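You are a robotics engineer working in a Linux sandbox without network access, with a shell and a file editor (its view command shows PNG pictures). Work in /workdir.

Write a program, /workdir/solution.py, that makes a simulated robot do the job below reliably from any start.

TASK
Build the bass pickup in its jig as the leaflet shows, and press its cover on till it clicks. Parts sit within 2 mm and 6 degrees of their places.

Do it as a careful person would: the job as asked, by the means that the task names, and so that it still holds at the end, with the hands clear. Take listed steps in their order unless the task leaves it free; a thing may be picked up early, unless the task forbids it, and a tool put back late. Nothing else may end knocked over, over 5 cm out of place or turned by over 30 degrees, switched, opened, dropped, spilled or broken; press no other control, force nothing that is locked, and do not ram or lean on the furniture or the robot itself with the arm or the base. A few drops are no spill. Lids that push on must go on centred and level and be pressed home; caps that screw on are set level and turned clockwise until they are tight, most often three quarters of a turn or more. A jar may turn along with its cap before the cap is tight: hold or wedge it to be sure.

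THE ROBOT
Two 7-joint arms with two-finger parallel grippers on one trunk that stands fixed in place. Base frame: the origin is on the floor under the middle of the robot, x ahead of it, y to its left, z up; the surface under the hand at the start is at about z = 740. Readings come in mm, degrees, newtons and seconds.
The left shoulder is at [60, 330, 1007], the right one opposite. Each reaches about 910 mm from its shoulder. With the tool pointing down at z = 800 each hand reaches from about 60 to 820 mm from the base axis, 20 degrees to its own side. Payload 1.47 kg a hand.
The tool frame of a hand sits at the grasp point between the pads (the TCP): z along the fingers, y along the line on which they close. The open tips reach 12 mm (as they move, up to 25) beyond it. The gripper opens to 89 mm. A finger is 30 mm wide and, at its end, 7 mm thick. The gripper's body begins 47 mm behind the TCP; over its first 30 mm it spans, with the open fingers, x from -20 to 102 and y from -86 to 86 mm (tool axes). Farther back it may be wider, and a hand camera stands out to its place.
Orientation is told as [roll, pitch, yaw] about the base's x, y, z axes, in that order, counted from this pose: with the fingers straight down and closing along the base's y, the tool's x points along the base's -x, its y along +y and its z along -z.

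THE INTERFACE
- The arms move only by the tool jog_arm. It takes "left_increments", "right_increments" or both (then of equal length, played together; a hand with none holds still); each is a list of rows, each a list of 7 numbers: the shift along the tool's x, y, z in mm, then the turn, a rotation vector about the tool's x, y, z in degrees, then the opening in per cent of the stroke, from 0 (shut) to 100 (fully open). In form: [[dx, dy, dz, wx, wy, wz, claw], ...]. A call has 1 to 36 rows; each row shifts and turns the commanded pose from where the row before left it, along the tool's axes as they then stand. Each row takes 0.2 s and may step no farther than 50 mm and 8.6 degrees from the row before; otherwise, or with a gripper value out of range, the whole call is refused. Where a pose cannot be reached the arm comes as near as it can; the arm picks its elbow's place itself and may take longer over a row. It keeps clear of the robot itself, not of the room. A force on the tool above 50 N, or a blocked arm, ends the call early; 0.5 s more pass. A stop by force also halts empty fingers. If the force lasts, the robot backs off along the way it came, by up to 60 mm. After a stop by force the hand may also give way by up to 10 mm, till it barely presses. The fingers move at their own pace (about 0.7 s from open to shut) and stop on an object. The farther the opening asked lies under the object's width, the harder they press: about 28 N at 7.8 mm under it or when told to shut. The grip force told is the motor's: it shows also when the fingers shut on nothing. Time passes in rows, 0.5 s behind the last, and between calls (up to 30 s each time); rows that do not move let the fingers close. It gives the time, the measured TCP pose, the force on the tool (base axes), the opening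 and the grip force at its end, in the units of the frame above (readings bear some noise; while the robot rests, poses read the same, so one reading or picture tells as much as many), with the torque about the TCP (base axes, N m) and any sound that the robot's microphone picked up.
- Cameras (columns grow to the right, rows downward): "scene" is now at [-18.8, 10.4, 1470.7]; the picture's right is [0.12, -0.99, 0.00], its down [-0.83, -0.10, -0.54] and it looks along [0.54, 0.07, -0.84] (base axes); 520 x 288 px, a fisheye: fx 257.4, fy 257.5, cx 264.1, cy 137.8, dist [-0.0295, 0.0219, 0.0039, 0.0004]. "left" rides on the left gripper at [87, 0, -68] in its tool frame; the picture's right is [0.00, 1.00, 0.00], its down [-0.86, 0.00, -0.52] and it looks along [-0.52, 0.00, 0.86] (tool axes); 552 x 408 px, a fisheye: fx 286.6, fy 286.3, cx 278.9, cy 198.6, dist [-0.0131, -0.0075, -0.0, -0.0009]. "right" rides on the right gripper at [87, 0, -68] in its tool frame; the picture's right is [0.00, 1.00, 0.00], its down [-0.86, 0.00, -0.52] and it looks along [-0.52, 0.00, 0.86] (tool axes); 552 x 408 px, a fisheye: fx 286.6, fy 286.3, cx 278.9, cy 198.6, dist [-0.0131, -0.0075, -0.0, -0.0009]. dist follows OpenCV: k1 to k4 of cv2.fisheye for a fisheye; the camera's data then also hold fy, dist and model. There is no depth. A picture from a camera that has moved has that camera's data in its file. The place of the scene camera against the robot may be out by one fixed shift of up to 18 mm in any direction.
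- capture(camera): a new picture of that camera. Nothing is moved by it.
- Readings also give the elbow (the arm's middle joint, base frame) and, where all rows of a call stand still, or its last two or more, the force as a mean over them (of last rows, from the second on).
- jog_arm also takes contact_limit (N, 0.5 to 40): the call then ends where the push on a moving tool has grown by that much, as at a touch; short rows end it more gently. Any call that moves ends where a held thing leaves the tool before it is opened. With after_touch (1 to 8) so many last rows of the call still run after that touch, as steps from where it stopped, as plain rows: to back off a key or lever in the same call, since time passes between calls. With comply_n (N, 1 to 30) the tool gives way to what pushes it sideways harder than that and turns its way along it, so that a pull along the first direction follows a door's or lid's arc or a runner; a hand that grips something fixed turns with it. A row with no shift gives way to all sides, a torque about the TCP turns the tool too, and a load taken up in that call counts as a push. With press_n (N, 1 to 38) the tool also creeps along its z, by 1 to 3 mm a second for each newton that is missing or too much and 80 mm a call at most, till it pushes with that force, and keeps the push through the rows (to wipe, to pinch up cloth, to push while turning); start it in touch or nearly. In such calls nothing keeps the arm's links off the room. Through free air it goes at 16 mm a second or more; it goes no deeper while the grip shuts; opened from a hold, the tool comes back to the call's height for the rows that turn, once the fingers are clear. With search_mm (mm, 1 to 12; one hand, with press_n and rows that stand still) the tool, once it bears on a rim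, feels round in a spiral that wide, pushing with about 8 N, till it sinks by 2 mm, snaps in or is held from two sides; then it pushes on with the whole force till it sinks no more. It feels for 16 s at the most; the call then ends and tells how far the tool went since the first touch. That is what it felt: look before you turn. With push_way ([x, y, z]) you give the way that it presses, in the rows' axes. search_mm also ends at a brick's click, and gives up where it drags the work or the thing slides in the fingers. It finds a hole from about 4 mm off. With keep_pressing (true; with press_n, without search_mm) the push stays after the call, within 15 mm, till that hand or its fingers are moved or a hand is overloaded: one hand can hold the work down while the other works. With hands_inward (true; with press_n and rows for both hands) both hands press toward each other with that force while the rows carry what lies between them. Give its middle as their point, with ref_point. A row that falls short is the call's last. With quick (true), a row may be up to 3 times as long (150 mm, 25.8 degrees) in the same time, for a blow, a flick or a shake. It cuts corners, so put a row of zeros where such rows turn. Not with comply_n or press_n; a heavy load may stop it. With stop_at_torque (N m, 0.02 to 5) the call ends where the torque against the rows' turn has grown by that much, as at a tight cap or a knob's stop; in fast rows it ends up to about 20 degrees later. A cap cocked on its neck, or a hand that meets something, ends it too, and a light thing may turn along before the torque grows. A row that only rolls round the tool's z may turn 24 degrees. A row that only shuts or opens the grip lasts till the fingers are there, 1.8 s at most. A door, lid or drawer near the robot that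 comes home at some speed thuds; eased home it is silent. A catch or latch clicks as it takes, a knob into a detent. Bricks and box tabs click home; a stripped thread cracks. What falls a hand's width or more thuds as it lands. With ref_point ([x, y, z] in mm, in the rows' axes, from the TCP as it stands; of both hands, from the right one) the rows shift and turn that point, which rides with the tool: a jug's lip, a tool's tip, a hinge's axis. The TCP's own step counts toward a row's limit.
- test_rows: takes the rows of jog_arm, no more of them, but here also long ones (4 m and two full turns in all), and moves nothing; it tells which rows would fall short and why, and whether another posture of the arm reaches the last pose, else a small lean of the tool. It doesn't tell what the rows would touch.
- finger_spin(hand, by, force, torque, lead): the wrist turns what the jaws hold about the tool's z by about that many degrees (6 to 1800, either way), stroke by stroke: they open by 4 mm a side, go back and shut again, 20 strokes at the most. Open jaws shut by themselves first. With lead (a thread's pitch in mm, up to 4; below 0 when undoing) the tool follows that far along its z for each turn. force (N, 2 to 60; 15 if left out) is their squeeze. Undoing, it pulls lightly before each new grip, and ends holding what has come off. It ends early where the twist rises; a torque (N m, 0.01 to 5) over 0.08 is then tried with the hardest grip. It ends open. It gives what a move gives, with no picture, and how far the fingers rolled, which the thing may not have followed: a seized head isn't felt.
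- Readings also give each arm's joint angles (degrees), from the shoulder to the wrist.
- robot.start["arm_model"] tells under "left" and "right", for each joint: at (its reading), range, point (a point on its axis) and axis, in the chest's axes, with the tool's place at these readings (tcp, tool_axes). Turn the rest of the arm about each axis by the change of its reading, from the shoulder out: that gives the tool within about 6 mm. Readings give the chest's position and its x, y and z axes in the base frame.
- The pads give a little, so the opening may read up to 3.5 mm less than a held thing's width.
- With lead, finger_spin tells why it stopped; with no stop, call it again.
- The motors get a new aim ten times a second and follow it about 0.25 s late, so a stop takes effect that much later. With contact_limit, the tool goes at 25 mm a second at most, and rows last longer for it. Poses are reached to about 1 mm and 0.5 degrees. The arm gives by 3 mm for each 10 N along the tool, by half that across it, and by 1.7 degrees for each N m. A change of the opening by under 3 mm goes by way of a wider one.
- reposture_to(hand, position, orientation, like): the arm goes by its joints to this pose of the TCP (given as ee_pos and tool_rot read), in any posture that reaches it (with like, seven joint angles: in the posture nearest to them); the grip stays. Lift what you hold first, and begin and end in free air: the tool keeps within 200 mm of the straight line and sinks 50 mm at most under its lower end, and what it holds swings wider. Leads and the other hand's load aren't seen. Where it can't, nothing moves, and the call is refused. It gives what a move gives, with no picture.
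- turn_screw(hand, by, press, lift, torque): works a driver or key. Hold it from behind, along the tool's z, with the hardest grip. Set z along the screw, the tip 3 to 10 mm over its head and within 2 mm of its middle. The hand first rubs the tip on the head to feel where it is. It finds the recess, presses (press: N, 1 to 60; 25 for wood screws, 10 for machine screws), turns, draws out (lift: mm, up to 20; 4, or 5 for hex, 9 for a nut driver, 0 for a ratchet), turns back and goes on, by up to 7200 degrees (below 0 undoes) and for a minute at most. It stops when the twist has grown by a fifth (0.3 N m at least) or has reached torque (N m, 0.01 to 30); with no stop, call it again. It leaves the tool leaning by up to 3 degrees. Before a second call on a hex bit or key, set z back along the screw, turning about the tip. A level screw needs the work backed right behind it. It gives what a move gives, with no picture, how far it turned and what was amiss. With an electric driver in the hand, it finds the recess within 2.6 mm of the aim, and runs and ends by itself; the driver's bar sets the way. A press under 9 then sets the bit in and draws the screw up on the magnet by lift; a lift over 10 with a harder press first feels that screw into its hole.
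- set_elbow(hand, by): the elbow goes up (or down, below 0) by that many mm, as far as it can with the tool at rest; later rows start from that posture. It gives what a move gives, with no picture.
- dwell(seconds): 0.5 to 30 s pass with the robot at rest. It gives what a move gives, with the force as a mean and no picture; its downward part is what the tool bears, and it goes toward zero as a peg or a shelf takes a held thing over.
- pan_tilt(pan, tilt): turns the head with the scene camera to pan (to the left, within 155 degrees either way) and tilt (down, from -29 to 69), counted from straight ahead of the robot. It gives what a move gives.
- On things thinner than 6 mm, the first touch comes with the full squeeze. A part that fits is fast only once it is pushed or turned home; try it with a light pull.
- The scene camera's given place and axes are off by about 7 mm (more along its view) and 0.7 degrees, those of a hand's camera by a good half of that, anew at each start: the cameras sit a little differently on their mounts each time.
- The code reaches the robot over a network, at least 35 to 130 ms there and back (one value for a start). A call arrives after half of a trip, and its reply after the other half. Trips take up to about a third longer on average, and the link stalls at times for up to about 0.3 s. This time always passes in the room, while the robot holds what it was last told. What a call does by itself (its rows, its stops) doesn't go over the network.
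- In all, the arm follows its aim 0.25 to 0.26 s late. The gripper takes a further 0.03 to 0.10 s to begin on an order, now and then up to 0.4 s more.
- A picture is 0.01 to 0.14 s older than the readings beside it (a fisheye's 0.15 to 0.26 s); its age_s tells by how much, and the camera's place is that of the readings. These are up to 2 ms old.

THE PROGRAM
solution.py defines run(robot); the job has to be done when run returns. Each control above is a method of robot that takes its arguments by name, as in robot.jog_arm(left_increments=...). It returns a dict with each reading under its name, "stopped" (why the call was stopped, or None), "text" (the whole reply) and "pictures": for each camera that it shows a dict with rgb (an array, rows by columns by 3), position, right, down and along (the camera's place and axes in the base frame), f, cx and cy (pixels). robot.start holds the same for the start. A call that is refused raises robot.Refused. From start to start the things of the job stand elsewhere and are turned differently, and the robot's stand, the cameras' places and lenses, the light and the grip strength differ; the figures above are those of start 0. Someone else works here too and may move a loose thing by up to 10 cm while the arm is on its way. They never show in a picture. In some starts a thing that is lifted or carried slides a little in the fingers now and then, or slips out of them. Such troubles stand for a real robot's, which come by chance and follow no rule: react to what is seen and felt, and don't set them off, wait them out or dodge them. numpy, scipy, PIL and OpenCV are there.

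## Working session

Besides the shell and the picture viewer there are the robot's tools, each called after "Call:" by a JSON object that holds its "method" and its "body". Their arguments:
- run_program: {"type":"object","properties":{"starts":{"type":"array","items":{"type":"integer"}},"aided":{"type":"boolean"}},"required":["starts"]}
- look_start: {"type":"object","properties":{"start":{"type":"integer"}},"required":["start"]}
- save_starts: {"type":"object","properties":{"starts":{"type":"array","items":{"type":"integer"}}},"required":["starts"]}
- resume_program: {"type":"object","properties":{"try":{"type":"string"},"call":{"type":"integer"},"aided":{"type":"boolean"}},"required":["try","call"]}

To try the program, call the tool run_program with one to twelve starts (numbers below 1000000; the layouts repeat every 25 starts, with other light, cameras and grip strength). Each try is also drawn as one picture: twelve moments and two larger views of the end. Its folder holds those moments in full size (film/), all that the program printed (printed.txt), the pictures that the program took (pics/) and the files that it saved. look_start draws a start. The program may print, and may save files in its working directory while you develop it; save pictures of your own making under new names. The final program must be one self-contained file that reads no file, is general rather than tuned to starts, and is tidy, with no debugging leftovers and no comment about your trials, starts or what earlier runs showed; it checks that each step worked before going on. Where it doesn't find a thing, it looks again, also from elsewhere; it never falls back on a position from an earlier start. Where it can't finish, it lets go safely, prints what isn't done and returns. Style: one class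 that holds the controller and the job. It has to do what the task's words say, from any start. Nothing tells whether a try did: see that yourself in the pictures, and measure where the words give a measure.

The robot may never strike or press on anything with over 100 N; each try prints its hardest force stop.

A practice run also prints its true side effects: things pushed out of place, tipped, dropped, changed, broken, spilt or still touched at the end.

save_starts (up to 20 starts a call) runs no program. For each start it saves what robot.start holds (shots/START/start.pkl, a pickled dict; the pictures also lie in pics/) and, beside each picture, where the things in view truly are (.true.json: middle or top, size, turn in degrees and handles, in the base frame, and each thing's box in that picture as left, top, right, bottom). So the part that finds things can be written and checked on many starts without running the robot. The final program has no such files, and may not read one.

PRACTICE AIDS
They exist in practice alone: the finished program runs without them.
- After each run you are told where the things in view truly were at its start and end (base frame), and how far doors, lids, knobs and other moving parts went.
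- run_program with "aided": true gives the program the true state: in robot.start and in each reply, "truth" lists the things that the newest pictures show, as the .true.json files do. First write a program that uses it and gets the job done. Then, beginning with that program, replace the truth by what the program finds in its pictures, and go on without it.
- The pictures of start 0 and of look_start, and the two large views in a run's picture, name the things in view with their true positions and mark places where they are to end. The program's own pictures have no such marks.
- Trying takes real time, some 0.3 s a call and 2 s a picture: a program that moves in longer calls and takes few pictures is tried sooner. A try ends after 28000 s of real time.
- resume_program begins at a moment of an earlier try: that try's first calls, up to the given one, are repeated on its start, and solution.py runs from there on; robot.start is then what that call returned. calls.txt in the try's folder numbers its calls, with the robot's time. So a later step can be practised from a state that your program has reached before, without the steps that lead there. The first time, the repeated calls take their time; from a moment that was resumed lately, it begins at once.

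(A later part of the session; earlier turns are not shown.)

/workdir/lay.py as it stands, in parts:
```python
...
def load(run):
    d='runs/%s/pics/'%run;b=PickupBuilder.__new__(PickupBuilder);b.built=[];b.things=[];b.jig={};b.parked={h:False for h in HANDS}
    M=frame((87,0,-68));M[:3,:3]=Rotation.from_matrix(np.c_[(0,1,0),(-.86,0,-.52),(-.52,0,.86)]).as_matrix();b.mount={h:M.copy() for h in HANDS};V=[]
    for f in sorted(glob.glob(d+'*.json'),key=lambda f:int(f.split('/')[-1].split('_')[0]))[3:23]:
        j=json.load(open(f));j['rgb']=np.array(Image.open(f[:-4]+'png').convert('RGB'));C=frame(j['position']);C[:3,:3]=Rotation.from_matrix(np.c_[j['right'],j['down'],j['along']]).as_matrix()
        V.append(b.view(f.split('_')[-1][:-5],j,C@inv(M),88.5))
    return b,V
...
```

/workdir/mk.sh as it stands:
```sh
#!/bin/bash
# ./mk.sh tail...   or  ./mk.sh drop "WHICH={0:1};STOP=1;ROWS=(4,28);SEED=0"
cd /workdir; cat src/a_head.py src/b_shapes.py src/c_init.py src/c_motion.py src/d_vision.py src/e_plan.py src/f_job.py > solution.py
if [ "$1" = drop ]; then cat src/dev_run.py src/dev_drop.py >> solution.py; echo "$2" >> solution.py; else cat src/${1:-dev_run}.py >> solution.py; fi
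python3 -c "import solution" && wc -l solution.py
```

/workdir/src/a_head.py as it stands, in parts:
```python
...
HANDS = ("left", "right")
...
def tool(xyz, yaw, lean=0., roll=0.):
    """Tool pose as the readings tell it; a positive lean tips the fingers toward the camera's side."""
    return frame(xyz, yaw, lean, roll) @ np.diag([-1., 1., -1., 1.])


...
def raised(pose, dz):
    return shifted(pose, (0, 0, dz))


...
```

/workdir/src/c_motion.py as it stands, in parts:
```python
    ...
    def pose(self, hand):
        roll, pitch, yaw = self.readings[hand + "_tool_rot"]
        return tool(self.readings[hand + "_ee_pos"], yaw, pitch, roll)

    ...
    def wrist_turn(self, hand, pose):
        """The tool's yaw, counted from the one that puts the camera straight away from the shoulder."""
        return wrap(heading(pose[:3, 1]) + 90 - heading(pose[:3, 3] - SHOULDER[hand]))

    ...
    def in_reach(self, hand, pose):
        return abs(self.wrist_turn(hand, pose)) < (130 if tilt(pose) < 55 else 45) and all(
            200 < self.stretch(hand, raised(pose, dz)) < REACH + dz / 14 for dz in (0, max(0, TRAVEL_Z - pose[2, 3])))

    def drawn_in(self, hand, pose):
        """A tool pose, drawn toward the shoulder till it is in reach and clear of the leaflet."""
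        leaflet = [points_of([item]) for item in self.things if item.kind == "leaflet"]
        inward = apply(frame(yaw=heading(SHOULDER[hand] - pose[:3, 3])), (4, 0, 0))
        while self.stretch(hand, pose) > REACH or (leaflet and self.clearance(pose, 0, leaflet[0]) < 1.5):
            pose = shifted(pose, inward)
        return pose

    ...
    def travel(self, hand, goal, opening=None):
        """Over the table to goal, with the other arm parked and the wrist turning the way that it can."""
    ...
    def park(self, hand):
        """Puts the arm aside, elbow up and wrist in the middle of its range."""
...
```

```bash
cd /workdir; sed -n 28,95p src/f_job.py; ls runs/043_start42; cat src/dev_run.py; cat src/dev_lean.py; cat lg.py
```

```text
        if touched or short > .8 and self.feel(hand, raised(grasp, -.7 * short)):
            if self.pose(hand)[2, 3] > grasp[2, 3] + (2.5 if item.astray else 1.2):
                raise Setback(f"the fingers met something beside the {item.kind}")
            self.move(hand, raised(self.aim[hand], .5), rest=0)
        self.set_fingers(hand, 0)
        if not width - 4.5 < self.opening(hand) < width + 1.5:
            self.set_fingers(hand, max(width, self.opening(hand)) + 6)
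            raise Setback(f"the fingers missed the {item.kind}")
        held = inv(self.pose(hand)) @ grasp @ plan.held
        held[1, 3] = plan.held[1, 3]
        self.things = [other for other in self.things if other is not item]
        self.load = Record(kind=item.kind, hand=hand, pose=held, origin=self.pose(hand) @ held)
        self.go(hand, raised(self.aim[hand], 6), step=2, rest=0)

    def see_load(self):
        """Looks how the part lies in the fingers, where it can slide and swivel between the pads."""
        load, view = self.load, self.look(self.load.hand)
        pinch, expected = frame((0, 0, fingertip(self.opening(load.hand)) - 3)), view.tool @ load.pose
        if load.kind == "pole":
            guesses, spread = [raised(expected, -dz) for dz in (0, 3, 6)], (1, 1, 1.2, 1, 1, .5)
        else:
            guesses = [view.tool @ pinch @ frame((x, 0, z), pitch=swivel) @ inv(pinch) @ load.pose
                       for x, z, swivel in product((0, -4, 4, -8, 8), (0, 3, 6), (0, -7, 7, -15, 15))]
            spread = 1.5, .3, .8, 1, 3, .5
        best = 0, None
        for guess in guesses:
            pose, match = self.fit([view], HELD[load.kind], guess, spread)
            if match > best[0] + .1:
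                best = match, pose
            if match > .65:
                break
        match, pose = best
        if match < .5:
            raise Setback(f"the {load.kind} does not show in the fingers")
        if load.kind == "pole":
            # Its distance from the camera does not show, so a larger shift is taken for a slide downward.
            ray = pose[:3, 3] - self.camera(view)[:3, 3]
            ray /= norm(ray[:2])
            away = (pose - expected)[:2, 3] @ ray[:2]
            pose = shifted(pose, ray * (np.clip(away, -.6, .6) - away))
        load.pose = inv(view.tool) @ pose

    def let_go(self):
        hand, width = self.load.hand, grip_width(self.load.kind, self.load.pose)
        self.set_fingers(hand, width + 6)
        self.load = None
        self.go(hand, lifted(self.aim[hand], 12), step=3, rest=0)

    def free_spot(self, seat, rest):
        """Where the held part may go on the table, rest telling how it meets it: the thing and the tool pose there.

        It must have room, and lie so that it can go on from there; failing that it goes back where it was.
        """
        load, hand, others = self.load, self.load.hand, points_of(self.things)
        spots = sorted(product(*map(range, *WORK_AREA, (20, 15))),
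                       key=lambda spot: 2 * abs(spot[0] + 125) + abs(self.jig[hand][1, 3] + spot[1]))
        yaws = [0] if load.kind == "pole" else (90, 45, 135, 0, 180, 68, 112, 22, 158)
        for (gap, most), (x, y), yaw in product(((35, 12), (25, 12), (12, 20), (7, 50))[load.kind not in ON_EDGE:],
                                                spots, yaws):
            item = thing(load.kind, frame(self.jig[hand][:3, 3] + (x, y, -JIG_FLOOR), yaw), "fallen" in load.kind)
            if self.room(item, others) > gap and self.bare(item):
                pose = self.stance_at(hand, thing(item.kind, item.pose @ rest), load.pose, self.obstacles(item))[1]
                plan = pose is not None and self.plan(item, seat, most)
                if plan and (plan.direct or load.kind in ON_EDGE):
                    return item, pose
        return thing(load.kind, load.origin, True), load.origin @ inv(load.pose)

    def put_down(self, seat):
calls.txt
film
film.png
log.txt
pics
printed.txt
shots.pkl
solution.py
import pickle, time, traceback
np.set_printoptions(precision=2,suppress=True,linewidth=220)
NAME=dict(holder='pole holder',cover='pickup cover',baseplate='pickup baseplate',rest='magnet rest',coil='wound coil',pole='pole piece',bar='ferrite bar',leaflet='leaflet')
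def six(P): return np.r_[P[:3,3],np.degrees(untwist(inv(frame(yaw=heading(P[:3,0])))@P)[3:5]),heading(P[:3,0])]
def txt(a):
    if isinstance(a,np.ndarray) and a.shape==(4,4): return str(six(a))
    if isinstance(a,Record): return '<'+' '.join('%s=%s'%(k,txt(v)) for k,v in vars(a).items() if k not in('lens','light'))+'>'
    if isinstance(a,(list,tuple)): return '['+', '.join(txt(v) for v in a)+']' if len(a)<20 else '[%d]'%len(a)
    if isinstance(a,np.ndarray): return str(a) if a.size<13 else 'arr%s'%(a.shape,)
    if isinstance(a,float): return '%.2f'%a
    return str(a)
class Dev(PickupBuilder):
    def say(s,*a): s.logf.write('%6.1f '%s.readings['time']+' '.join(txt(v) for v in a)+'\n');s.logf.flush()
    def __init__(s,robot):
        s.logf=open('log.txt','w');s.shots=[];s.fits=[];s.quiet=0;s.seen=[];s.strays=[]
        super().__init__(robot);s.first=[t for t in robot.start.get('truth') or [] if t['name'] in NAME.values()]
    def call(s,control,**k):
        o=super().call(control,**k)
        if (o.get('stopped') and 'as much as was asked' not in o['stopped']) or o.get('heard') or any('out of reach' in q for q in o):
            s.say('  !!',control,o.get('stopped'),o.get('heard'),[(q,o[q]) for q in o if 'out of reach' in q],*[(h,o[h+'_ee_pos'],o[h+'_opening']) for h in HANDS if not s.parked[h]])
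        s.watch(control,o)
        return o
    def watch(s,control,o):
        T=o.get('truth') or [];held=None
        if s.load and s.claw[s.load.hand]==0:
            P=s.pose(s.load.hand);want=apply(P@s.load.pose,(0,0,SHAPES[s.load.kind].size[2]/2))
            c=[t for t in T if t['name']==NAME[s.load.kind.split()[-1]]]
            if c:
                held=min(c,key=lambda t:norm(want-t['centre']));rel=apply(inv(P),held['centre'])
                key=getattr(s.load,'rel',None)
                if key is None: s.load.rel=rel
                elif norm(rel-key)>1.6: s.say('  ~~ SLID',s.load.kind,rel-key,held['centre'],'tilt',held['tilt'],'open',s.opening(s.load.hand),control);s.load.rel=rel
        for t in T:
            if t is held or t['name'] not in NAME.values(): continue
            same=[u for u in s.seen if u['name']==t['name'] and norm(np.subtract(u['centre'],t['centre']))<1.8]
            if not same:
                s.seen.append(t)
                if s.things and not any(NAME.get(i.kind)==t['name'] and norm(i.pose[:2,3]-t['centre'][:2])<2.5 for i in s.things) and t['name']!='leaflet' and not(norm(s.jig['left'][:2,3]-t['centre'][:2])<40 and t['tilt']<3):
                    s.say('  ~~ NEW',t['name'],t['centre'],t['yaw'],t['tilt'],control,*[s.pose(h)[:3,3] for h in HANDS if not s.parked[h]])
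    def set_fingers(s,hand,opening):
        super().set_fingers(hand,opening)
        if opening==0: s.say('    shut',s.opening(hand),s.readings[hand+'_gripper_force'])
    def look(s,hand):
        s.call("dwell",seconds=.5);o=s.robot.capture(camera=hand)
        v=s.view(hand,o['pictures'][hand],s.pose(hand),s.opening(hand));v.n=len(s.shots)
        s.truth=o.get('truth') or []
        s.shots.append((hand,v.lens,v.tool,v.opening,s.truth));return v
    def fit(s,views,edges,guess,spread,*a,**k):
        P,q=super().fit(views,edges,guess,spread,*a,**k)
        if not s.quiet and sum(f[1]==[v.n for v in views] for f in s.fits[-3:])<3:
            name=[n+':'+kk for n,d in (('T',{x:m.edges for x,m in SHAPES.items()}),('H',HELD),('S',SEATED),('D',{'pole':LOOKS['pole'][1]})) for kk,e in d.items() if e is edges] or ['?:?']
            near=[t for t in s.truth if t['name']==NAME.get(name[0].split(':')[1].split()[-1]) and norm(np.subtract(t['centre'][:2],P[:2,3]))<12]
            s.say('    fit',name[0],[v.n for v in views],P,'q',q,'d',six(inv(guess)@P),*[(t['centre'][:2],t['foot_top_z'][0],t['yaw'],t['tilt']) for t in near[:1]])
            s.fits.append((name[0],[v.n for v in views],guess,P,q))
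        return P,q
    def find(s,*a,**k):
        s.quiet+=1
        try: r=super().find(*a,**k)
        finally: s.quiet-=1
        s.say('  find',a[1],a[2],[np.round(six(i.pose)[[0,1,5]]) for i in r]);return r
    def feel(s,hand,goal,*a,**k):
        r=super().feel(hand,goal,*a,**k)
        s.say('    feel',r,'at',s.pose(hand)[:3,3],'miss',s.pose(hand)[:3,3]-goal[:3,3],'F',s.readings[hand+'_wrist_force']);return r
    def identify(s,*a):
        r=super().identify(*a)
        for t in s.first:
            if not any(NAME.get(i.kind)==t['name'] and norm(i.pose[:2,3]-t['centre'][:2])<5 for i in r) and t['name']!='leaflet': s.say('  ~~ GONE',t['name'],t['centre'])
        s.first=[];return r
    def search(s,views,kind,others,count):
        s.quiet+=1;t=time.time()
        try: r=super().search(views,kind,others,count)
        finally: s.quiet-=1
        s.strays.append((kind,[v.n for v in views],[(o.kind,o.pose) for o in others],count,s.lost))
        s.say('  search',kind,[v.n for v in views][:3],'t',round(time.time()-t),*[x for m,i in sorted(r,key=lambda e:-e[0])[:1] for x in (m,i.pose)]);return r
def logged(name):
    f=getattr(PickupBuilder,name)
    def g(s,*a,**k):
        if name!='see_load': s.say(name,*a)
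        try: r=f(s,*a,**k)
        except Setback as e: s.say('SETBACK in',name,e);raise
        except Exception: s.say(traceback.format_exc());raise
        if name=='see_load': s.say(' -> load',s.load.pose)
        if r is not None: s.say(' ->',name,r)
        return r
    setattr(Dev,name,g)
for n in 'survey take see_load insert inspect press_cover drag put_down find_stray push_home slide'.split():
    if hasattr(PickupBuilder,n): logged(n)
def run(robot):
    b=Dev(robot);t=time.time()
    try: b.run()
    except Exception as e:
        b.say(traceback.format_exc());print('EXC',repr(e))
    print('built',len(b.built),'robot time',b.readings['time'],'real',round(time.time()-t))
    pickle.dump((b.shots,b.fits,b.mount,b.jig,b.strays),open('shots.pkl','wb'))
class Lean(Dev):
    """forces leaning grips"""
    def __init__(s,robot):
        super().__init__(robot);k=int(abs(robot.start['pictures']['scene']['position'][0]*10+robot.start['pictures']['scene']['position'][1]*10))
        s.lean=(8,15,22,30)[k%4];s.far=[40,50];s.say('LEAN',s.lean);print('lean',s.lean)
    def grips(s,kind):
        G=super().grips(kind)
        if kind in('baseplate','bar','coil','cover') and s.tries<4: return sorted([(c+30*(abs(tilt(h)-s.lean)>1)-6-s.lean/3*(abs(tilt(h)-s.lean)<1),h) for c,h in G],key=first)
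        return G
    def choose(s,items,seat):
        if items[0].kind=='pole' and s.far and not items[0].astray:
            want=s.far.pop();G=[g for g in Dev.grips(s,'pole') if abs(tilt(g[1])-want)<1];s.grips=lambda k:G
            p=s.plan(max(items,key=lambda i:i.pose[0,3]),seat);del s.grips
            if p: return p
        return super().choose(items,seat)
    def press_cover(s):
        st=s.stance;s.stance=lambda h,P,*a:(lambda r:(r[0]+100*(abs(tilt(P[0])-s.lean)>6),r[1]))(st(h,P,*a))
        try: super().press_cover()
        finally: del s.stance
def run(robot):
    b=Lean(robot);t=time.time()
    try: b.run()
    except Exception as e:
        b.say(traceback.format_exc());print('EXC',repr(e))
    print('built',len(b.built),'robot time',b.readings['time'],'real',round(time.time()-t))
    pickle.dump((b.shots,b.fits,b.mount,b.jig,b.strays),open('shots.pkl','wb'))
import sys,glob,re
def nums(s,n): return '('+','.join(str(round(float(x))) for x in re.findall(r'-?\d+\.?\d*',s)[:n])+')'
for d in sorted(glob.glob('/workdir/runs/%s*'%sys.argv[1])):
    out=[];last=None
    for l in open(d+'/log.txt'):
        t=l[:6].strip().split('.')[0];r=l[7:].strip()
        if 'INJECT' in r: out.append('\n  %s DROP %s'%(t,r.split()[2]))
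        elif r.startswith('~~ NEW'):
            e='new %s%s'%(r.split()[3][:5],nums(r,5))
            if out and out[-1].startswith('new '+r.split()[3][:5]): out[-1]=e
            else: out.append(e)
        elif r.startswith('~~ GONE'): out.append('GONE '+r.split()[3]+nums(r,2))
        elif r.startswith('SETBACK'):
            e=' '.join(r.split()[3:])
            if (t,e)!=last and not('slipped' in e and any('DROP' in o for o in out[-3:])): out.append('%s !%s'%(t,e[:60]))
            last=(t,e)
        elif r.startswith('-> find_stray'): out.append('found '+(re.search(r'kind=(.*?) pose',r).group(1)+nums(r,6) if 'kind' in r else 'NOTHING'))
        elif r.split()[:1] in (['drag'],['put_down'],['push_home'],['topple']): out.append(r.split()[0])
        elif r.startswith('-> inspect') and out and not out[-1].startswith('SEATED'): out.append('SEATED')
        elif r.startswith('!!') and 'left the tool' not in r and 'injected' not in r and not re.search('thud|snap|click|knock',r): out.append(t+' '+r[:110])
        elif 'Error' in l: out.append(l.strip()[:150])
    print('==',d.split('/')[-1],' '.join(out))
```

```bash
cd /workdir; cut -c1-330 runs/043_start42/printed.txt | tail -50; tail -40 runs/043_start42/calls.txt | cut -c1-260
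```

```text
lean 22
Setback: the bar slipped out of the fingers
Setback: right hand out of reach, approached as far as the arm can
Setback: it found no way there; nothing moved
Setback: it found no way there; nothing moved
Setback: it found no way there; nothing moved
Setback: it found no way there; nothing moved
Setback: it found no way there; nothing moved
Setback: it found no way there; nothing moved
Setback: it found no way there; nothing moved
Setback: it found no way there; nothing moved
Setback: it found no way there; nothing moved
Not done: seating the pole, seating the pole, seating the pole, seating the pole, seating the pole, seating the pole, seating the pole, seating the pole, seating the cover, pressing the cover home.
built 4 robot time 571.9 real 586
337 517.2 s jog_arm
338 521.3 s jog_arm
339 522.1 s jog_arm
340 523.5 s jog_arm
341 525.2 s jog_arm
342 526.6 s jog_arm
343 527.8 s jog_arm
344 530.0 s jog_arm
345 531.1 s dwell
346 531.2 s capture
347 533.1 s jog_arm
348 534.7 s jog_arm
349 535.8 s dwell
350 535.9 s capture
351 537.2 s jog_arm
352 539.8 s jog_arm
353 540.6 s jog_arm
354 542.0 s jog_arm
355 543.4 s jog_arm
356 544.8 s jog_arm
357 545.6 s jog_arm
358 547.5 s jog_arm
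359 548.6 s jog_arm
360 550.3 s jog_arm
361 551.2 s jog_arm
362 552.9 s jog_arm
363 554.4 s reposture_to
364 555.5 s reposture_to
365 556.7 s reposture_to
366 558.0 s jog_arm
367 559.4 s jog_arm
368 560.8 s jog_arm
369 562.2 s jog_arm
370 563.6 s jog_arm
371 565.0 s jog_arm
372 566.4 s jog_arm
373 567.7 s jog_arm
374 569.1 s jog_arm
375 570.5 s jog_arm
376 571.9 s jog_arm
```

```bash
cd /workdir; tail -45 runs/043_start42/log.txt | cut -c1-420; grep -n "out of reach" -B12 -A6 runs/043_start47/log.txt | cut -c1-380 | head -60
```

```text
 463.6     fit T:pole [58] [ 717.77 -164.05  740.35    0.      0.      0.  ] q 0.65 d [-0.94  0.07 -0.02  0.    0.    0.  ] [[719.00, -164.00], 740.00, -31.00, 0]
 463.6     fit D:pole [58] [ 716.83 -165.46  740.38   -0.      0.     -0.  ] q 0.48 d [-1.88 -1.34  0.01 -0.    0.   -0.  ] [[719.00, -164.00], 740.00, -31.00, 0]
 463.6     fit S:pole [58] [ 717.73 -164.17  740.35   -0.     -0.      0.  ] q 0.71 d [-0.98 -0.06 -0.03 -0.   -0.    0.  ] [[719.00, -164.00], 740.00, -31.00, 0]
 468.3     fit T:pole [59] [ 717.99 -164.42  740.33    0.      0.      0.  ] q 0.45 d [ 0.26 -0.25 -0.04  0.    0.    0.  ] [[719.00, -164.00], 740.00, -31.00, 0]
 468.3     fit D:pole [59] [ 718.57 -164.05  740.38    0.      0.01   -0.  ] q 0.61 d [ 0.84  0.12  0.01  0.    0.01 -0.  ] [[719.00, -164.00], 740.00, -31.00, 0]
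 468.3     fit S:pole [59] [ 717.85 -163.78  740.35   -0.      0.      0.  ] q 0.62 d [ 0.12  0.39 -0.02 -0.    0.   -0.  ] [[719.00, -164.00], 740.00, -31.00, 0]
 473.1     feel False at [ 700.8 -168.5  772.8] miss [-0.42  0.1  -0.99] F [-0.10, -0.30, -0.20]
 474.5     shut 9.70 21.10
 475.7 put_down [-28.83  11.75   2.     0.     0.     0.  ]
 487.2     feel True at [488.   93.3 772.9] miss [-0.33 -1.42  5.13] F [0.20, -0.30, 0.00]
 489.4   ~~ NEW pole piece [505.00, 89.00, 752.00] -61.00 0 jog_arm [487.5  94.1 772.8]
 491.1 take <item=<kind=pole pose=[706.01 -14.84 740.39   0.     0.     0.  ] astray=False> hand=right held=[-12.14   0.    36.43 169.14   0.   180.  ] pose=[698.95 -27.06 776.1  169.14  -0.    60.  ] margin=6.00 cost=58.31 direct=False>
 498.7     fit T:pole [60] [706.19 -15.   740.36   0.     0.     0.  ] q 0.56 d [ 0.18 -0.16 -0.02  0.    0.    0.  ] [[707.00, -15.00], 740.00, -128.00, 0]
 498.7     fit D:pole [60] [706.25 -16.55 740.39   0.     0.     0.  ] q 0.31 d [ 0.24 -1.71  0.    0.    0.    0.  ] [[707.00, -15.00], 740.00, -128.00, 0]
 498.7     fit S:pole [60] [706.19 -15.   740.36   0.     0.     0.  ] q 0.67 d [ 0.18 -0.16 -0.02  0.    0.    0.  ] [[707.00, -15.00], 740.00, -128.00, 0]
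 503.4     fit T:pole [61] [706.72 -14.8  740.34  -0.     0.     0.  ] q 0.50 d [ 0.53  0.2  -0.04 -0.    0.   -0.  ] [[707.00, -15.00], 740.00, -128.00, 0]
 503.4     fit D:pole [61] [705.82 -14.03 740.37  -0.     0.     0.  ] q 0.32 d [-0.37  0.97 -0.01 -0.    0.   -0.  ] [[707.00, -15.00], 740.00, -128.00, 0]
 503.4     fit S:pole [61] [706.45 -15.06 740.34   0.     0.     0.  ] q 0.21 d [ 0.26 -0.06 -0.03  0.    0.    0.  ] [[707.00, -15.00], 740.00, -128.00, 0]
 508.2     feel False at [699.1 -26.3 776.4] miss [-0.03  0.92  0.31] F [-0.90, -0.40, -0.30]
 509.6     shut 9.80 21.20
 511.0 put_down [-28.83  11.75   2.     0.     0.     0.  ]
 521.3     feel True at [513.3 -66.9 776.5] miss [-0.22 -0.49  5.34] F [0.30, 0.00, 0.20]
 523.5   ~~ NEW pole piece [526.00, -60.00, 752.00] -158.00 0 jog_arm [513.4 -67.  776.5]
 525.2 take <item=<kind=pole pose=[483.04 -70.35 740.38   0.     0.     0.06] astray=False> hand=right held=[ -8.23   0.    39.71 179.32   0.   180.  ] pose=[ 484.08  -69.74  780.91 -179.32   -0.     30.06] margin=6.00 cost=5.75 direct=True>
 531.1     fit T:pole [62] [483.59 -70.27 740.36  -0.01   0.    -0.1 ] q 0.86 d [ 0.55  0.08 -0.02 -0.01  0.   -0.16] [[483.00, -70.00], 740.00, 14.00, 0]
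 535.8     fit T:pole [63] [483.45 -70.28 740.31  -0.02   0.01  -0.22] q 0.88 d [-0.14 -0.01 -0.06 -0.01  0.01 -0.12] [[483.00, -70.00], 740.00, 14.00, 0]
 539.8     feel False at [484.5 -69.5 781.9] miss [-0.    0.18  1.03] F [-0.20, 0.90, 0.20]
 540.6     feel False at [484.4 -69.4 780.4] miss [-0.1   0.28  0.25] F [-0.10, 0.70, 0.50]
 542.0     shut 9.70 20.50
 543.4 insert [-28.83  11.75   2.     0.     0.     0.  ]
 547.5   !! jog_arm None None [[right hand out of reach, approached as far as the arm can, row 5 (row 5: the arm is stretched; short by 24.0 mm and 0.0 degrees)]] [right, [587.20, -17.30, 835.30], 9.70]
 547.5 SETBACK in insert right hand out of reach, approached as far as the arm can
 548.6     shut 9.70 20.70
 551.2   !! jog_arm None None [[right hand out of reach, approached as far as the arm can, row 1 (row 1: the arm is stretched; short by 8.0 mm and 0.0 degrees)]] [right, [585.30, -17.50, 850.00], 9.70]
 558.0     shut 9.70 20.90
 559.4     shut 9.70 20.90
 560.8     shut 9.70 20.60
 562.2     shut 9.70 20.40
 563.6     shut 9.70 20.90
 565.0     shut 9.70 20.70
 566.4     shut 9.70 20.50
 567.7     shut 9.70 21.20
 569.1     shut 9.70 20.80
 570.5     shut 9.70 21.50
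 571.9     shut 9.70 21.00
107- 434.4     fit S:pole [51] [ 723.76 -348.34  740.2    -0.     -0.     -0.05] q 0.46 d [-0.56  0.07 -0.02 -0.   -0.    0.  ] [[724.00, -349.00], 740.00, 162.00, 0]
108- 439.2     feel False at [ 710.7 -347.4  775.3] miss [ 0.5   1.   -0.63] F [-0.30, 0.40, -0.40]
109- 440.5     shut 9.60 21.40
110- 441.9 put_down [-29.06  11.96   2.     0.     0.     0.  ]
111- 455.4     feel True at [545.5  85.5 775.4] miss [-0.17 -0.36  5.12] F [0.20, 0.10, 1.00]
112- 457.6   ~~ NEW pole piece [555.00, 96.00, 752.00] -151.00 0 jog_arm [545.6  86.5 776. ]
113- 459.2 take <item=<kind=pole pose=[508.69 -78.1  740.23   0.     0.     0.03] astray=False> hand=right held=[ -0.     0.    39.94 180.     0.   180.  ] pose=[508.69 -78.1  780.16 180.    -0.    30.03] margin=6.00 cost=3.62 direct=True>
114- 465.5     fit T:pole [52] [508.66 -77.93 740.2   -0.01   0.    -0.06] q 0.93 d [-0.04  0.17 -0.03 -0.01  0.   -0.08] [[508.00, -78.00], 740.00, 4.00, 0]
115- 470.1     fit T:pole [53] [508.7  -78.05 740.17  -0.02   0.    -0.28] q 0.86 d [ 0.04 -0.11 -0.04 -0.01 -0.   -0.22] [[508.00, -78.00], 740.00, 4.00, 0]
116- 473.8     feel False at [509.1 -78.4 779.1] miss [ 0.4  -0.35 -1.03] F [-0.60, 0.50, -0.80]
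117- 475.1     shut 9.70 22.30
118- 476.3 insert [-29.06  11.96   2.     0.     0.     0.  ]
119: 480.2   !! jog_arm None None [[right hand out of reach, approached as far as the arm can, row 3 (row 3: the arm is stretched; short by 23.0 mm and 0.0 degrees)]] [right, [575.10, -83.70, 834.40], 9.70]
120: 480.2 SETBACK in insert right hand out of reach, approached as far as the arm can
121- 481.4     shut 9.70 22.40
122: 483.7   !! jog_arm None None [[right hand out of reach, approached as far as the arm can, row 2 (row 2: joint 6 at its end (1 is at the shoulder); short by 16.0 mm and 0.0 degrees)]] [right, [571.90, -83.70, 858.70], 9.70]
123: 484.6   !! jog_arm None None [[right hand out of reach, approached as far as the arm can, row 1 (row 1: joint 6 at its end (1 is at the shoulder); short by 6.0 mm and 0.0 degrees)]] [right, [571.30, -84.20, 869.40], 9.70]
124- 500.9 put_down [-29.06  11.96   2.     0.     0.     0.  ]
125- 511.8     feel True at [555.9 140.7 779.2] miss [0.52 0.2  5.09] F [-0.30, 0.20, 0.50]
126- 514.0   ~~ NEW pole piece [556.00, 140.00, 752.00] 19.00 0 jog_arm [555.9 140.7 779.2]
127- 521.1 survey
128- 553.5   find holder 1 [[ 685. -229.   90.]]
129- 553.5   find cover 1 [[ 530. -239.   38.]]
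```

```bash
cd /workdir; python3 -c "
import pickle,numpy as np
d=pickle.load(open('shots/0/start.pkl','rb'));import pprint
pprint.pprint(d['arm_model']['right'],width=200);print([k for k in d])"; cat src/b_shapes.py | sed -n 150,213p
```

```text
{'at': [26.32, -2.07, 5.52, 112.9, 0.21, 69.17, -148.26],
 'axis': [[0.0, 0.0, 1.0], [-0.4434, 0.8963, 0.0], [-0.0324, -0.016, 0.9993], [-0.5275, 0.8496, -0.0035], [0.7947, 0.4919, -0.3557], [-0.5264, 0.8503, 0.0], [-0.0001, -0.0001, -1.0]],
 'point': [[60.0, -330.0, 0.0], [60.0, -330.0, 0.0], [50.5, -334.7, 292.8], [95.1, -307.0, 294.7], [390.5, -123.8, 245.3], [390.5, -123.8, 245.3], [455.2, -83.8, 148.3]],
 'range': [[-175.0, 175.0], [-116.0, 118.0], [-175.0, 175.0], [-3.0, 181.0], [-175.0, 175.0], [-95.0, 178.0], [-175.0, 175.0]],
 'slides': [False, False, False, False, False, False, False],
 'tcp': [455.2, -83.8, -1.5],
 'tool_axes': [[-1.0, -0.0004, 0.0001], [-0.0004, 1.0, -0.0001], [-0.0001, -0.0001, -1.0]]}
['stopped', 'text', 'time', 'left_ee_pos', 'left_tool_rot', 'left_wrist_force', 'left_torque', 'left_opening', 'left_gripper_force', 'left_joint angles', 'left_elbow', 'right_ee_pos', 'right_tool_rot', 'right_wrist_force', 'right_torque', 'right_opening', 'right_gripper_force', 'right_joint angles', 'right_elbow', 'chest position', 'chest axes', 'head pan, tilt', 'pictures', 'arm_model']
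                     turns=range(0, 360, 15)),
    "cover": handling((7, 10), 26, 7.5, 6.3),
    "fallen bar": handling((6.5,), shifts=(0, 9, -9, 14, -14, 20, -20), across=(0, 90)),
    "fallen coil": handling((10, 15)),
    "fallen pole": handling((1.5, 2.8), shifts=(0, 6, -6, 11.5, -11.5, 14.5, -14.5, 19, -19), leans=(0, 12, 24, 38),
                            across=(0, 90)),
}
# A fallen pole is gripped near one end with the fingers leaning far over, and is then swung upright.
RIGHTING = inv(tool((5, 0, .3), 0, 63) @ frame((15, 0, -fingertip(9.5))))
UPRIGHT = frame((-12, 0, 4.75), pitch=90)
ON_EDGE = ("fallen bar", "fallen coil")
ASLANT = frame((0, 0, 5), roll=38)
# The leaflet's order, with each part's seat over the pocket's floor.
STEPS = ([("baseplate", (0, 0, 0)), ("bar", (0, 0, 2)), ("coil", (0, 11.5, 8)), ("coil", (0, -11.5, 8))]
         + [("pole", (x, y, 2)) for x, y in POLE_GRID] + [("cover", (0, 0, 5))])
JIG_FLOOR = 19.                       # over the table
# Where, in turn, a part is tried round its seat.
FEELING = [(0, 0), (0, 0)] + [(r * x, .7 * r * y) for r in (1, 2)
                              for x, y in ((1, 0), (-1, 0), (0, 1), (0, -1), (1, 1), (-1, -1), (1, -1), (-1, 1))]
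# A part that is slid home is moved about its seat like this.
WIGGLE = [frame((x, y, 0), yaw) for x, y, yaw in (
    (0, 0, 0), (2.5, 0, 0), (-2.5, 0, 0), (0, 2, 0), (0, -2, 0),
    (0, 0, 4), (0, 0, -4), (2, 1, 0), (-2, -1, 0), (0, 0, 0))]


def thing(kind, pose, astray=False):
    return Record(kind=kind, pose=pose, astray=astray)


def unrolled(item):
    """A part's pose once it is turned about its length till it is level across."""
    middle = frame((0, 0, SHAPES[item.kind].face / 2))
    pose = item.pose @ middle
    return frame(pose[:3, 3], heading(pose[:3, 0]), -np.degrees(np.arcsin(pose[2, 0]))) @ inv(middle)


def grip_width(kind, held):
    return SHAPES[kind].size[np.argmax(abs(held[1, :3]))]


def corners_of(item):
    return apply(item.pose, SHAPES[item.kind].corners)


def points_of(things):
    return np.vstack([apply(item.pose, SHAPES[item.kind].solid) for item in things])


def face_of(item):
    """The middle of a thing's upper face."""
    return item.pose @ frame((0, 0, SHAPES[item.kind].face))


def body(item):
    """The middle of a thing's footprint, and its size."""
    return item.pose @ frame((0, -6 * (item.kind == "jig"), 0)), SHAPES[item.kind].size


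def beside(item, points):
    """How far points lie outside a thing's footprint."""
    pose, size = body(item)
    return (abs(apply(inv(pose), points)[..., :2]) - size[:2] / 2).max(-1)
```

```bash
cd /workdir; cp -r src src_v7; cat > src/dev_post.py <<'E'
import time
np.set_printoptions(precision=0,suppress=True,linewidth=220)
class P(PickupBuilder):
    def J(s,h): return np.array(s.readings[h+'_joint angles'])
    def repose(s,h,pose,joints):
        try: super().repose(h,pose,joints)
        except s.robot.Refused as e:
            s.f.write('    REFUSED %s now %s want %s at %s\n'%(str(e)[:60],s.J(h),np.array(joints,float),pose[:3,3]));raise
        s.f.write('    repose %s want %s\n'%(s.J(h),np.array(joints,float)))
def run(robot):
    s=P(robot);s.f=open('log.txt','w',buffering=1);t0=time.time()
    rng=np.random.default_rng(int(abs(robot.start['pictures']['scene']['position'][0]*1000+robot.start['pictures']['scene']['position'][1]*10)))
    for h in HANDS: s.park(h)
    def rnd(h,leans,box):
        for _ in range(999):
            lean=rng.choice(leans);yaw=rng.uniform(0,360);xy=rng.uniform(*box)
            p=tool((*xy,780),yaw,lean)
            if s.in_reach(h,p): return raised(p,95),lean
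        return rnd(h,(0,),box)
    while time.time()-t0<300:
        h=HANDS[rng.integers(2)];L=[rng.choice((22,30,40,50,63))]
        s.f.write('TRIAL %s %d\n'%(h,L[0]))
        for leans,box in ((L,((450,-350),(800,350))),(L,((450,-120),(600,120))),((0,15,30),((450,-300),(750,300))),((0,15,30),((550,-100),(720,100)))):
            p,lean=rnd(h,leans,box);p=s.drawn_in(h,p)
            try: s.travel(h,p);r='ok'
            except Setback as e: r='FAIL '+str(e)
            s.f.write('  lean %d turn %d %s J %s %s\n'%(lean,s.wrist_turn(h,p),p[:3,3],s.J(h),r))
            if r!='ok': break
        try: s.park(h)
        except robot.Refused:
            s.f.write('STUCK %s %s\n'%(h,list(s.J(h))));break
E
./mk.sh dev_post
```

```text
1405 solution.py
```

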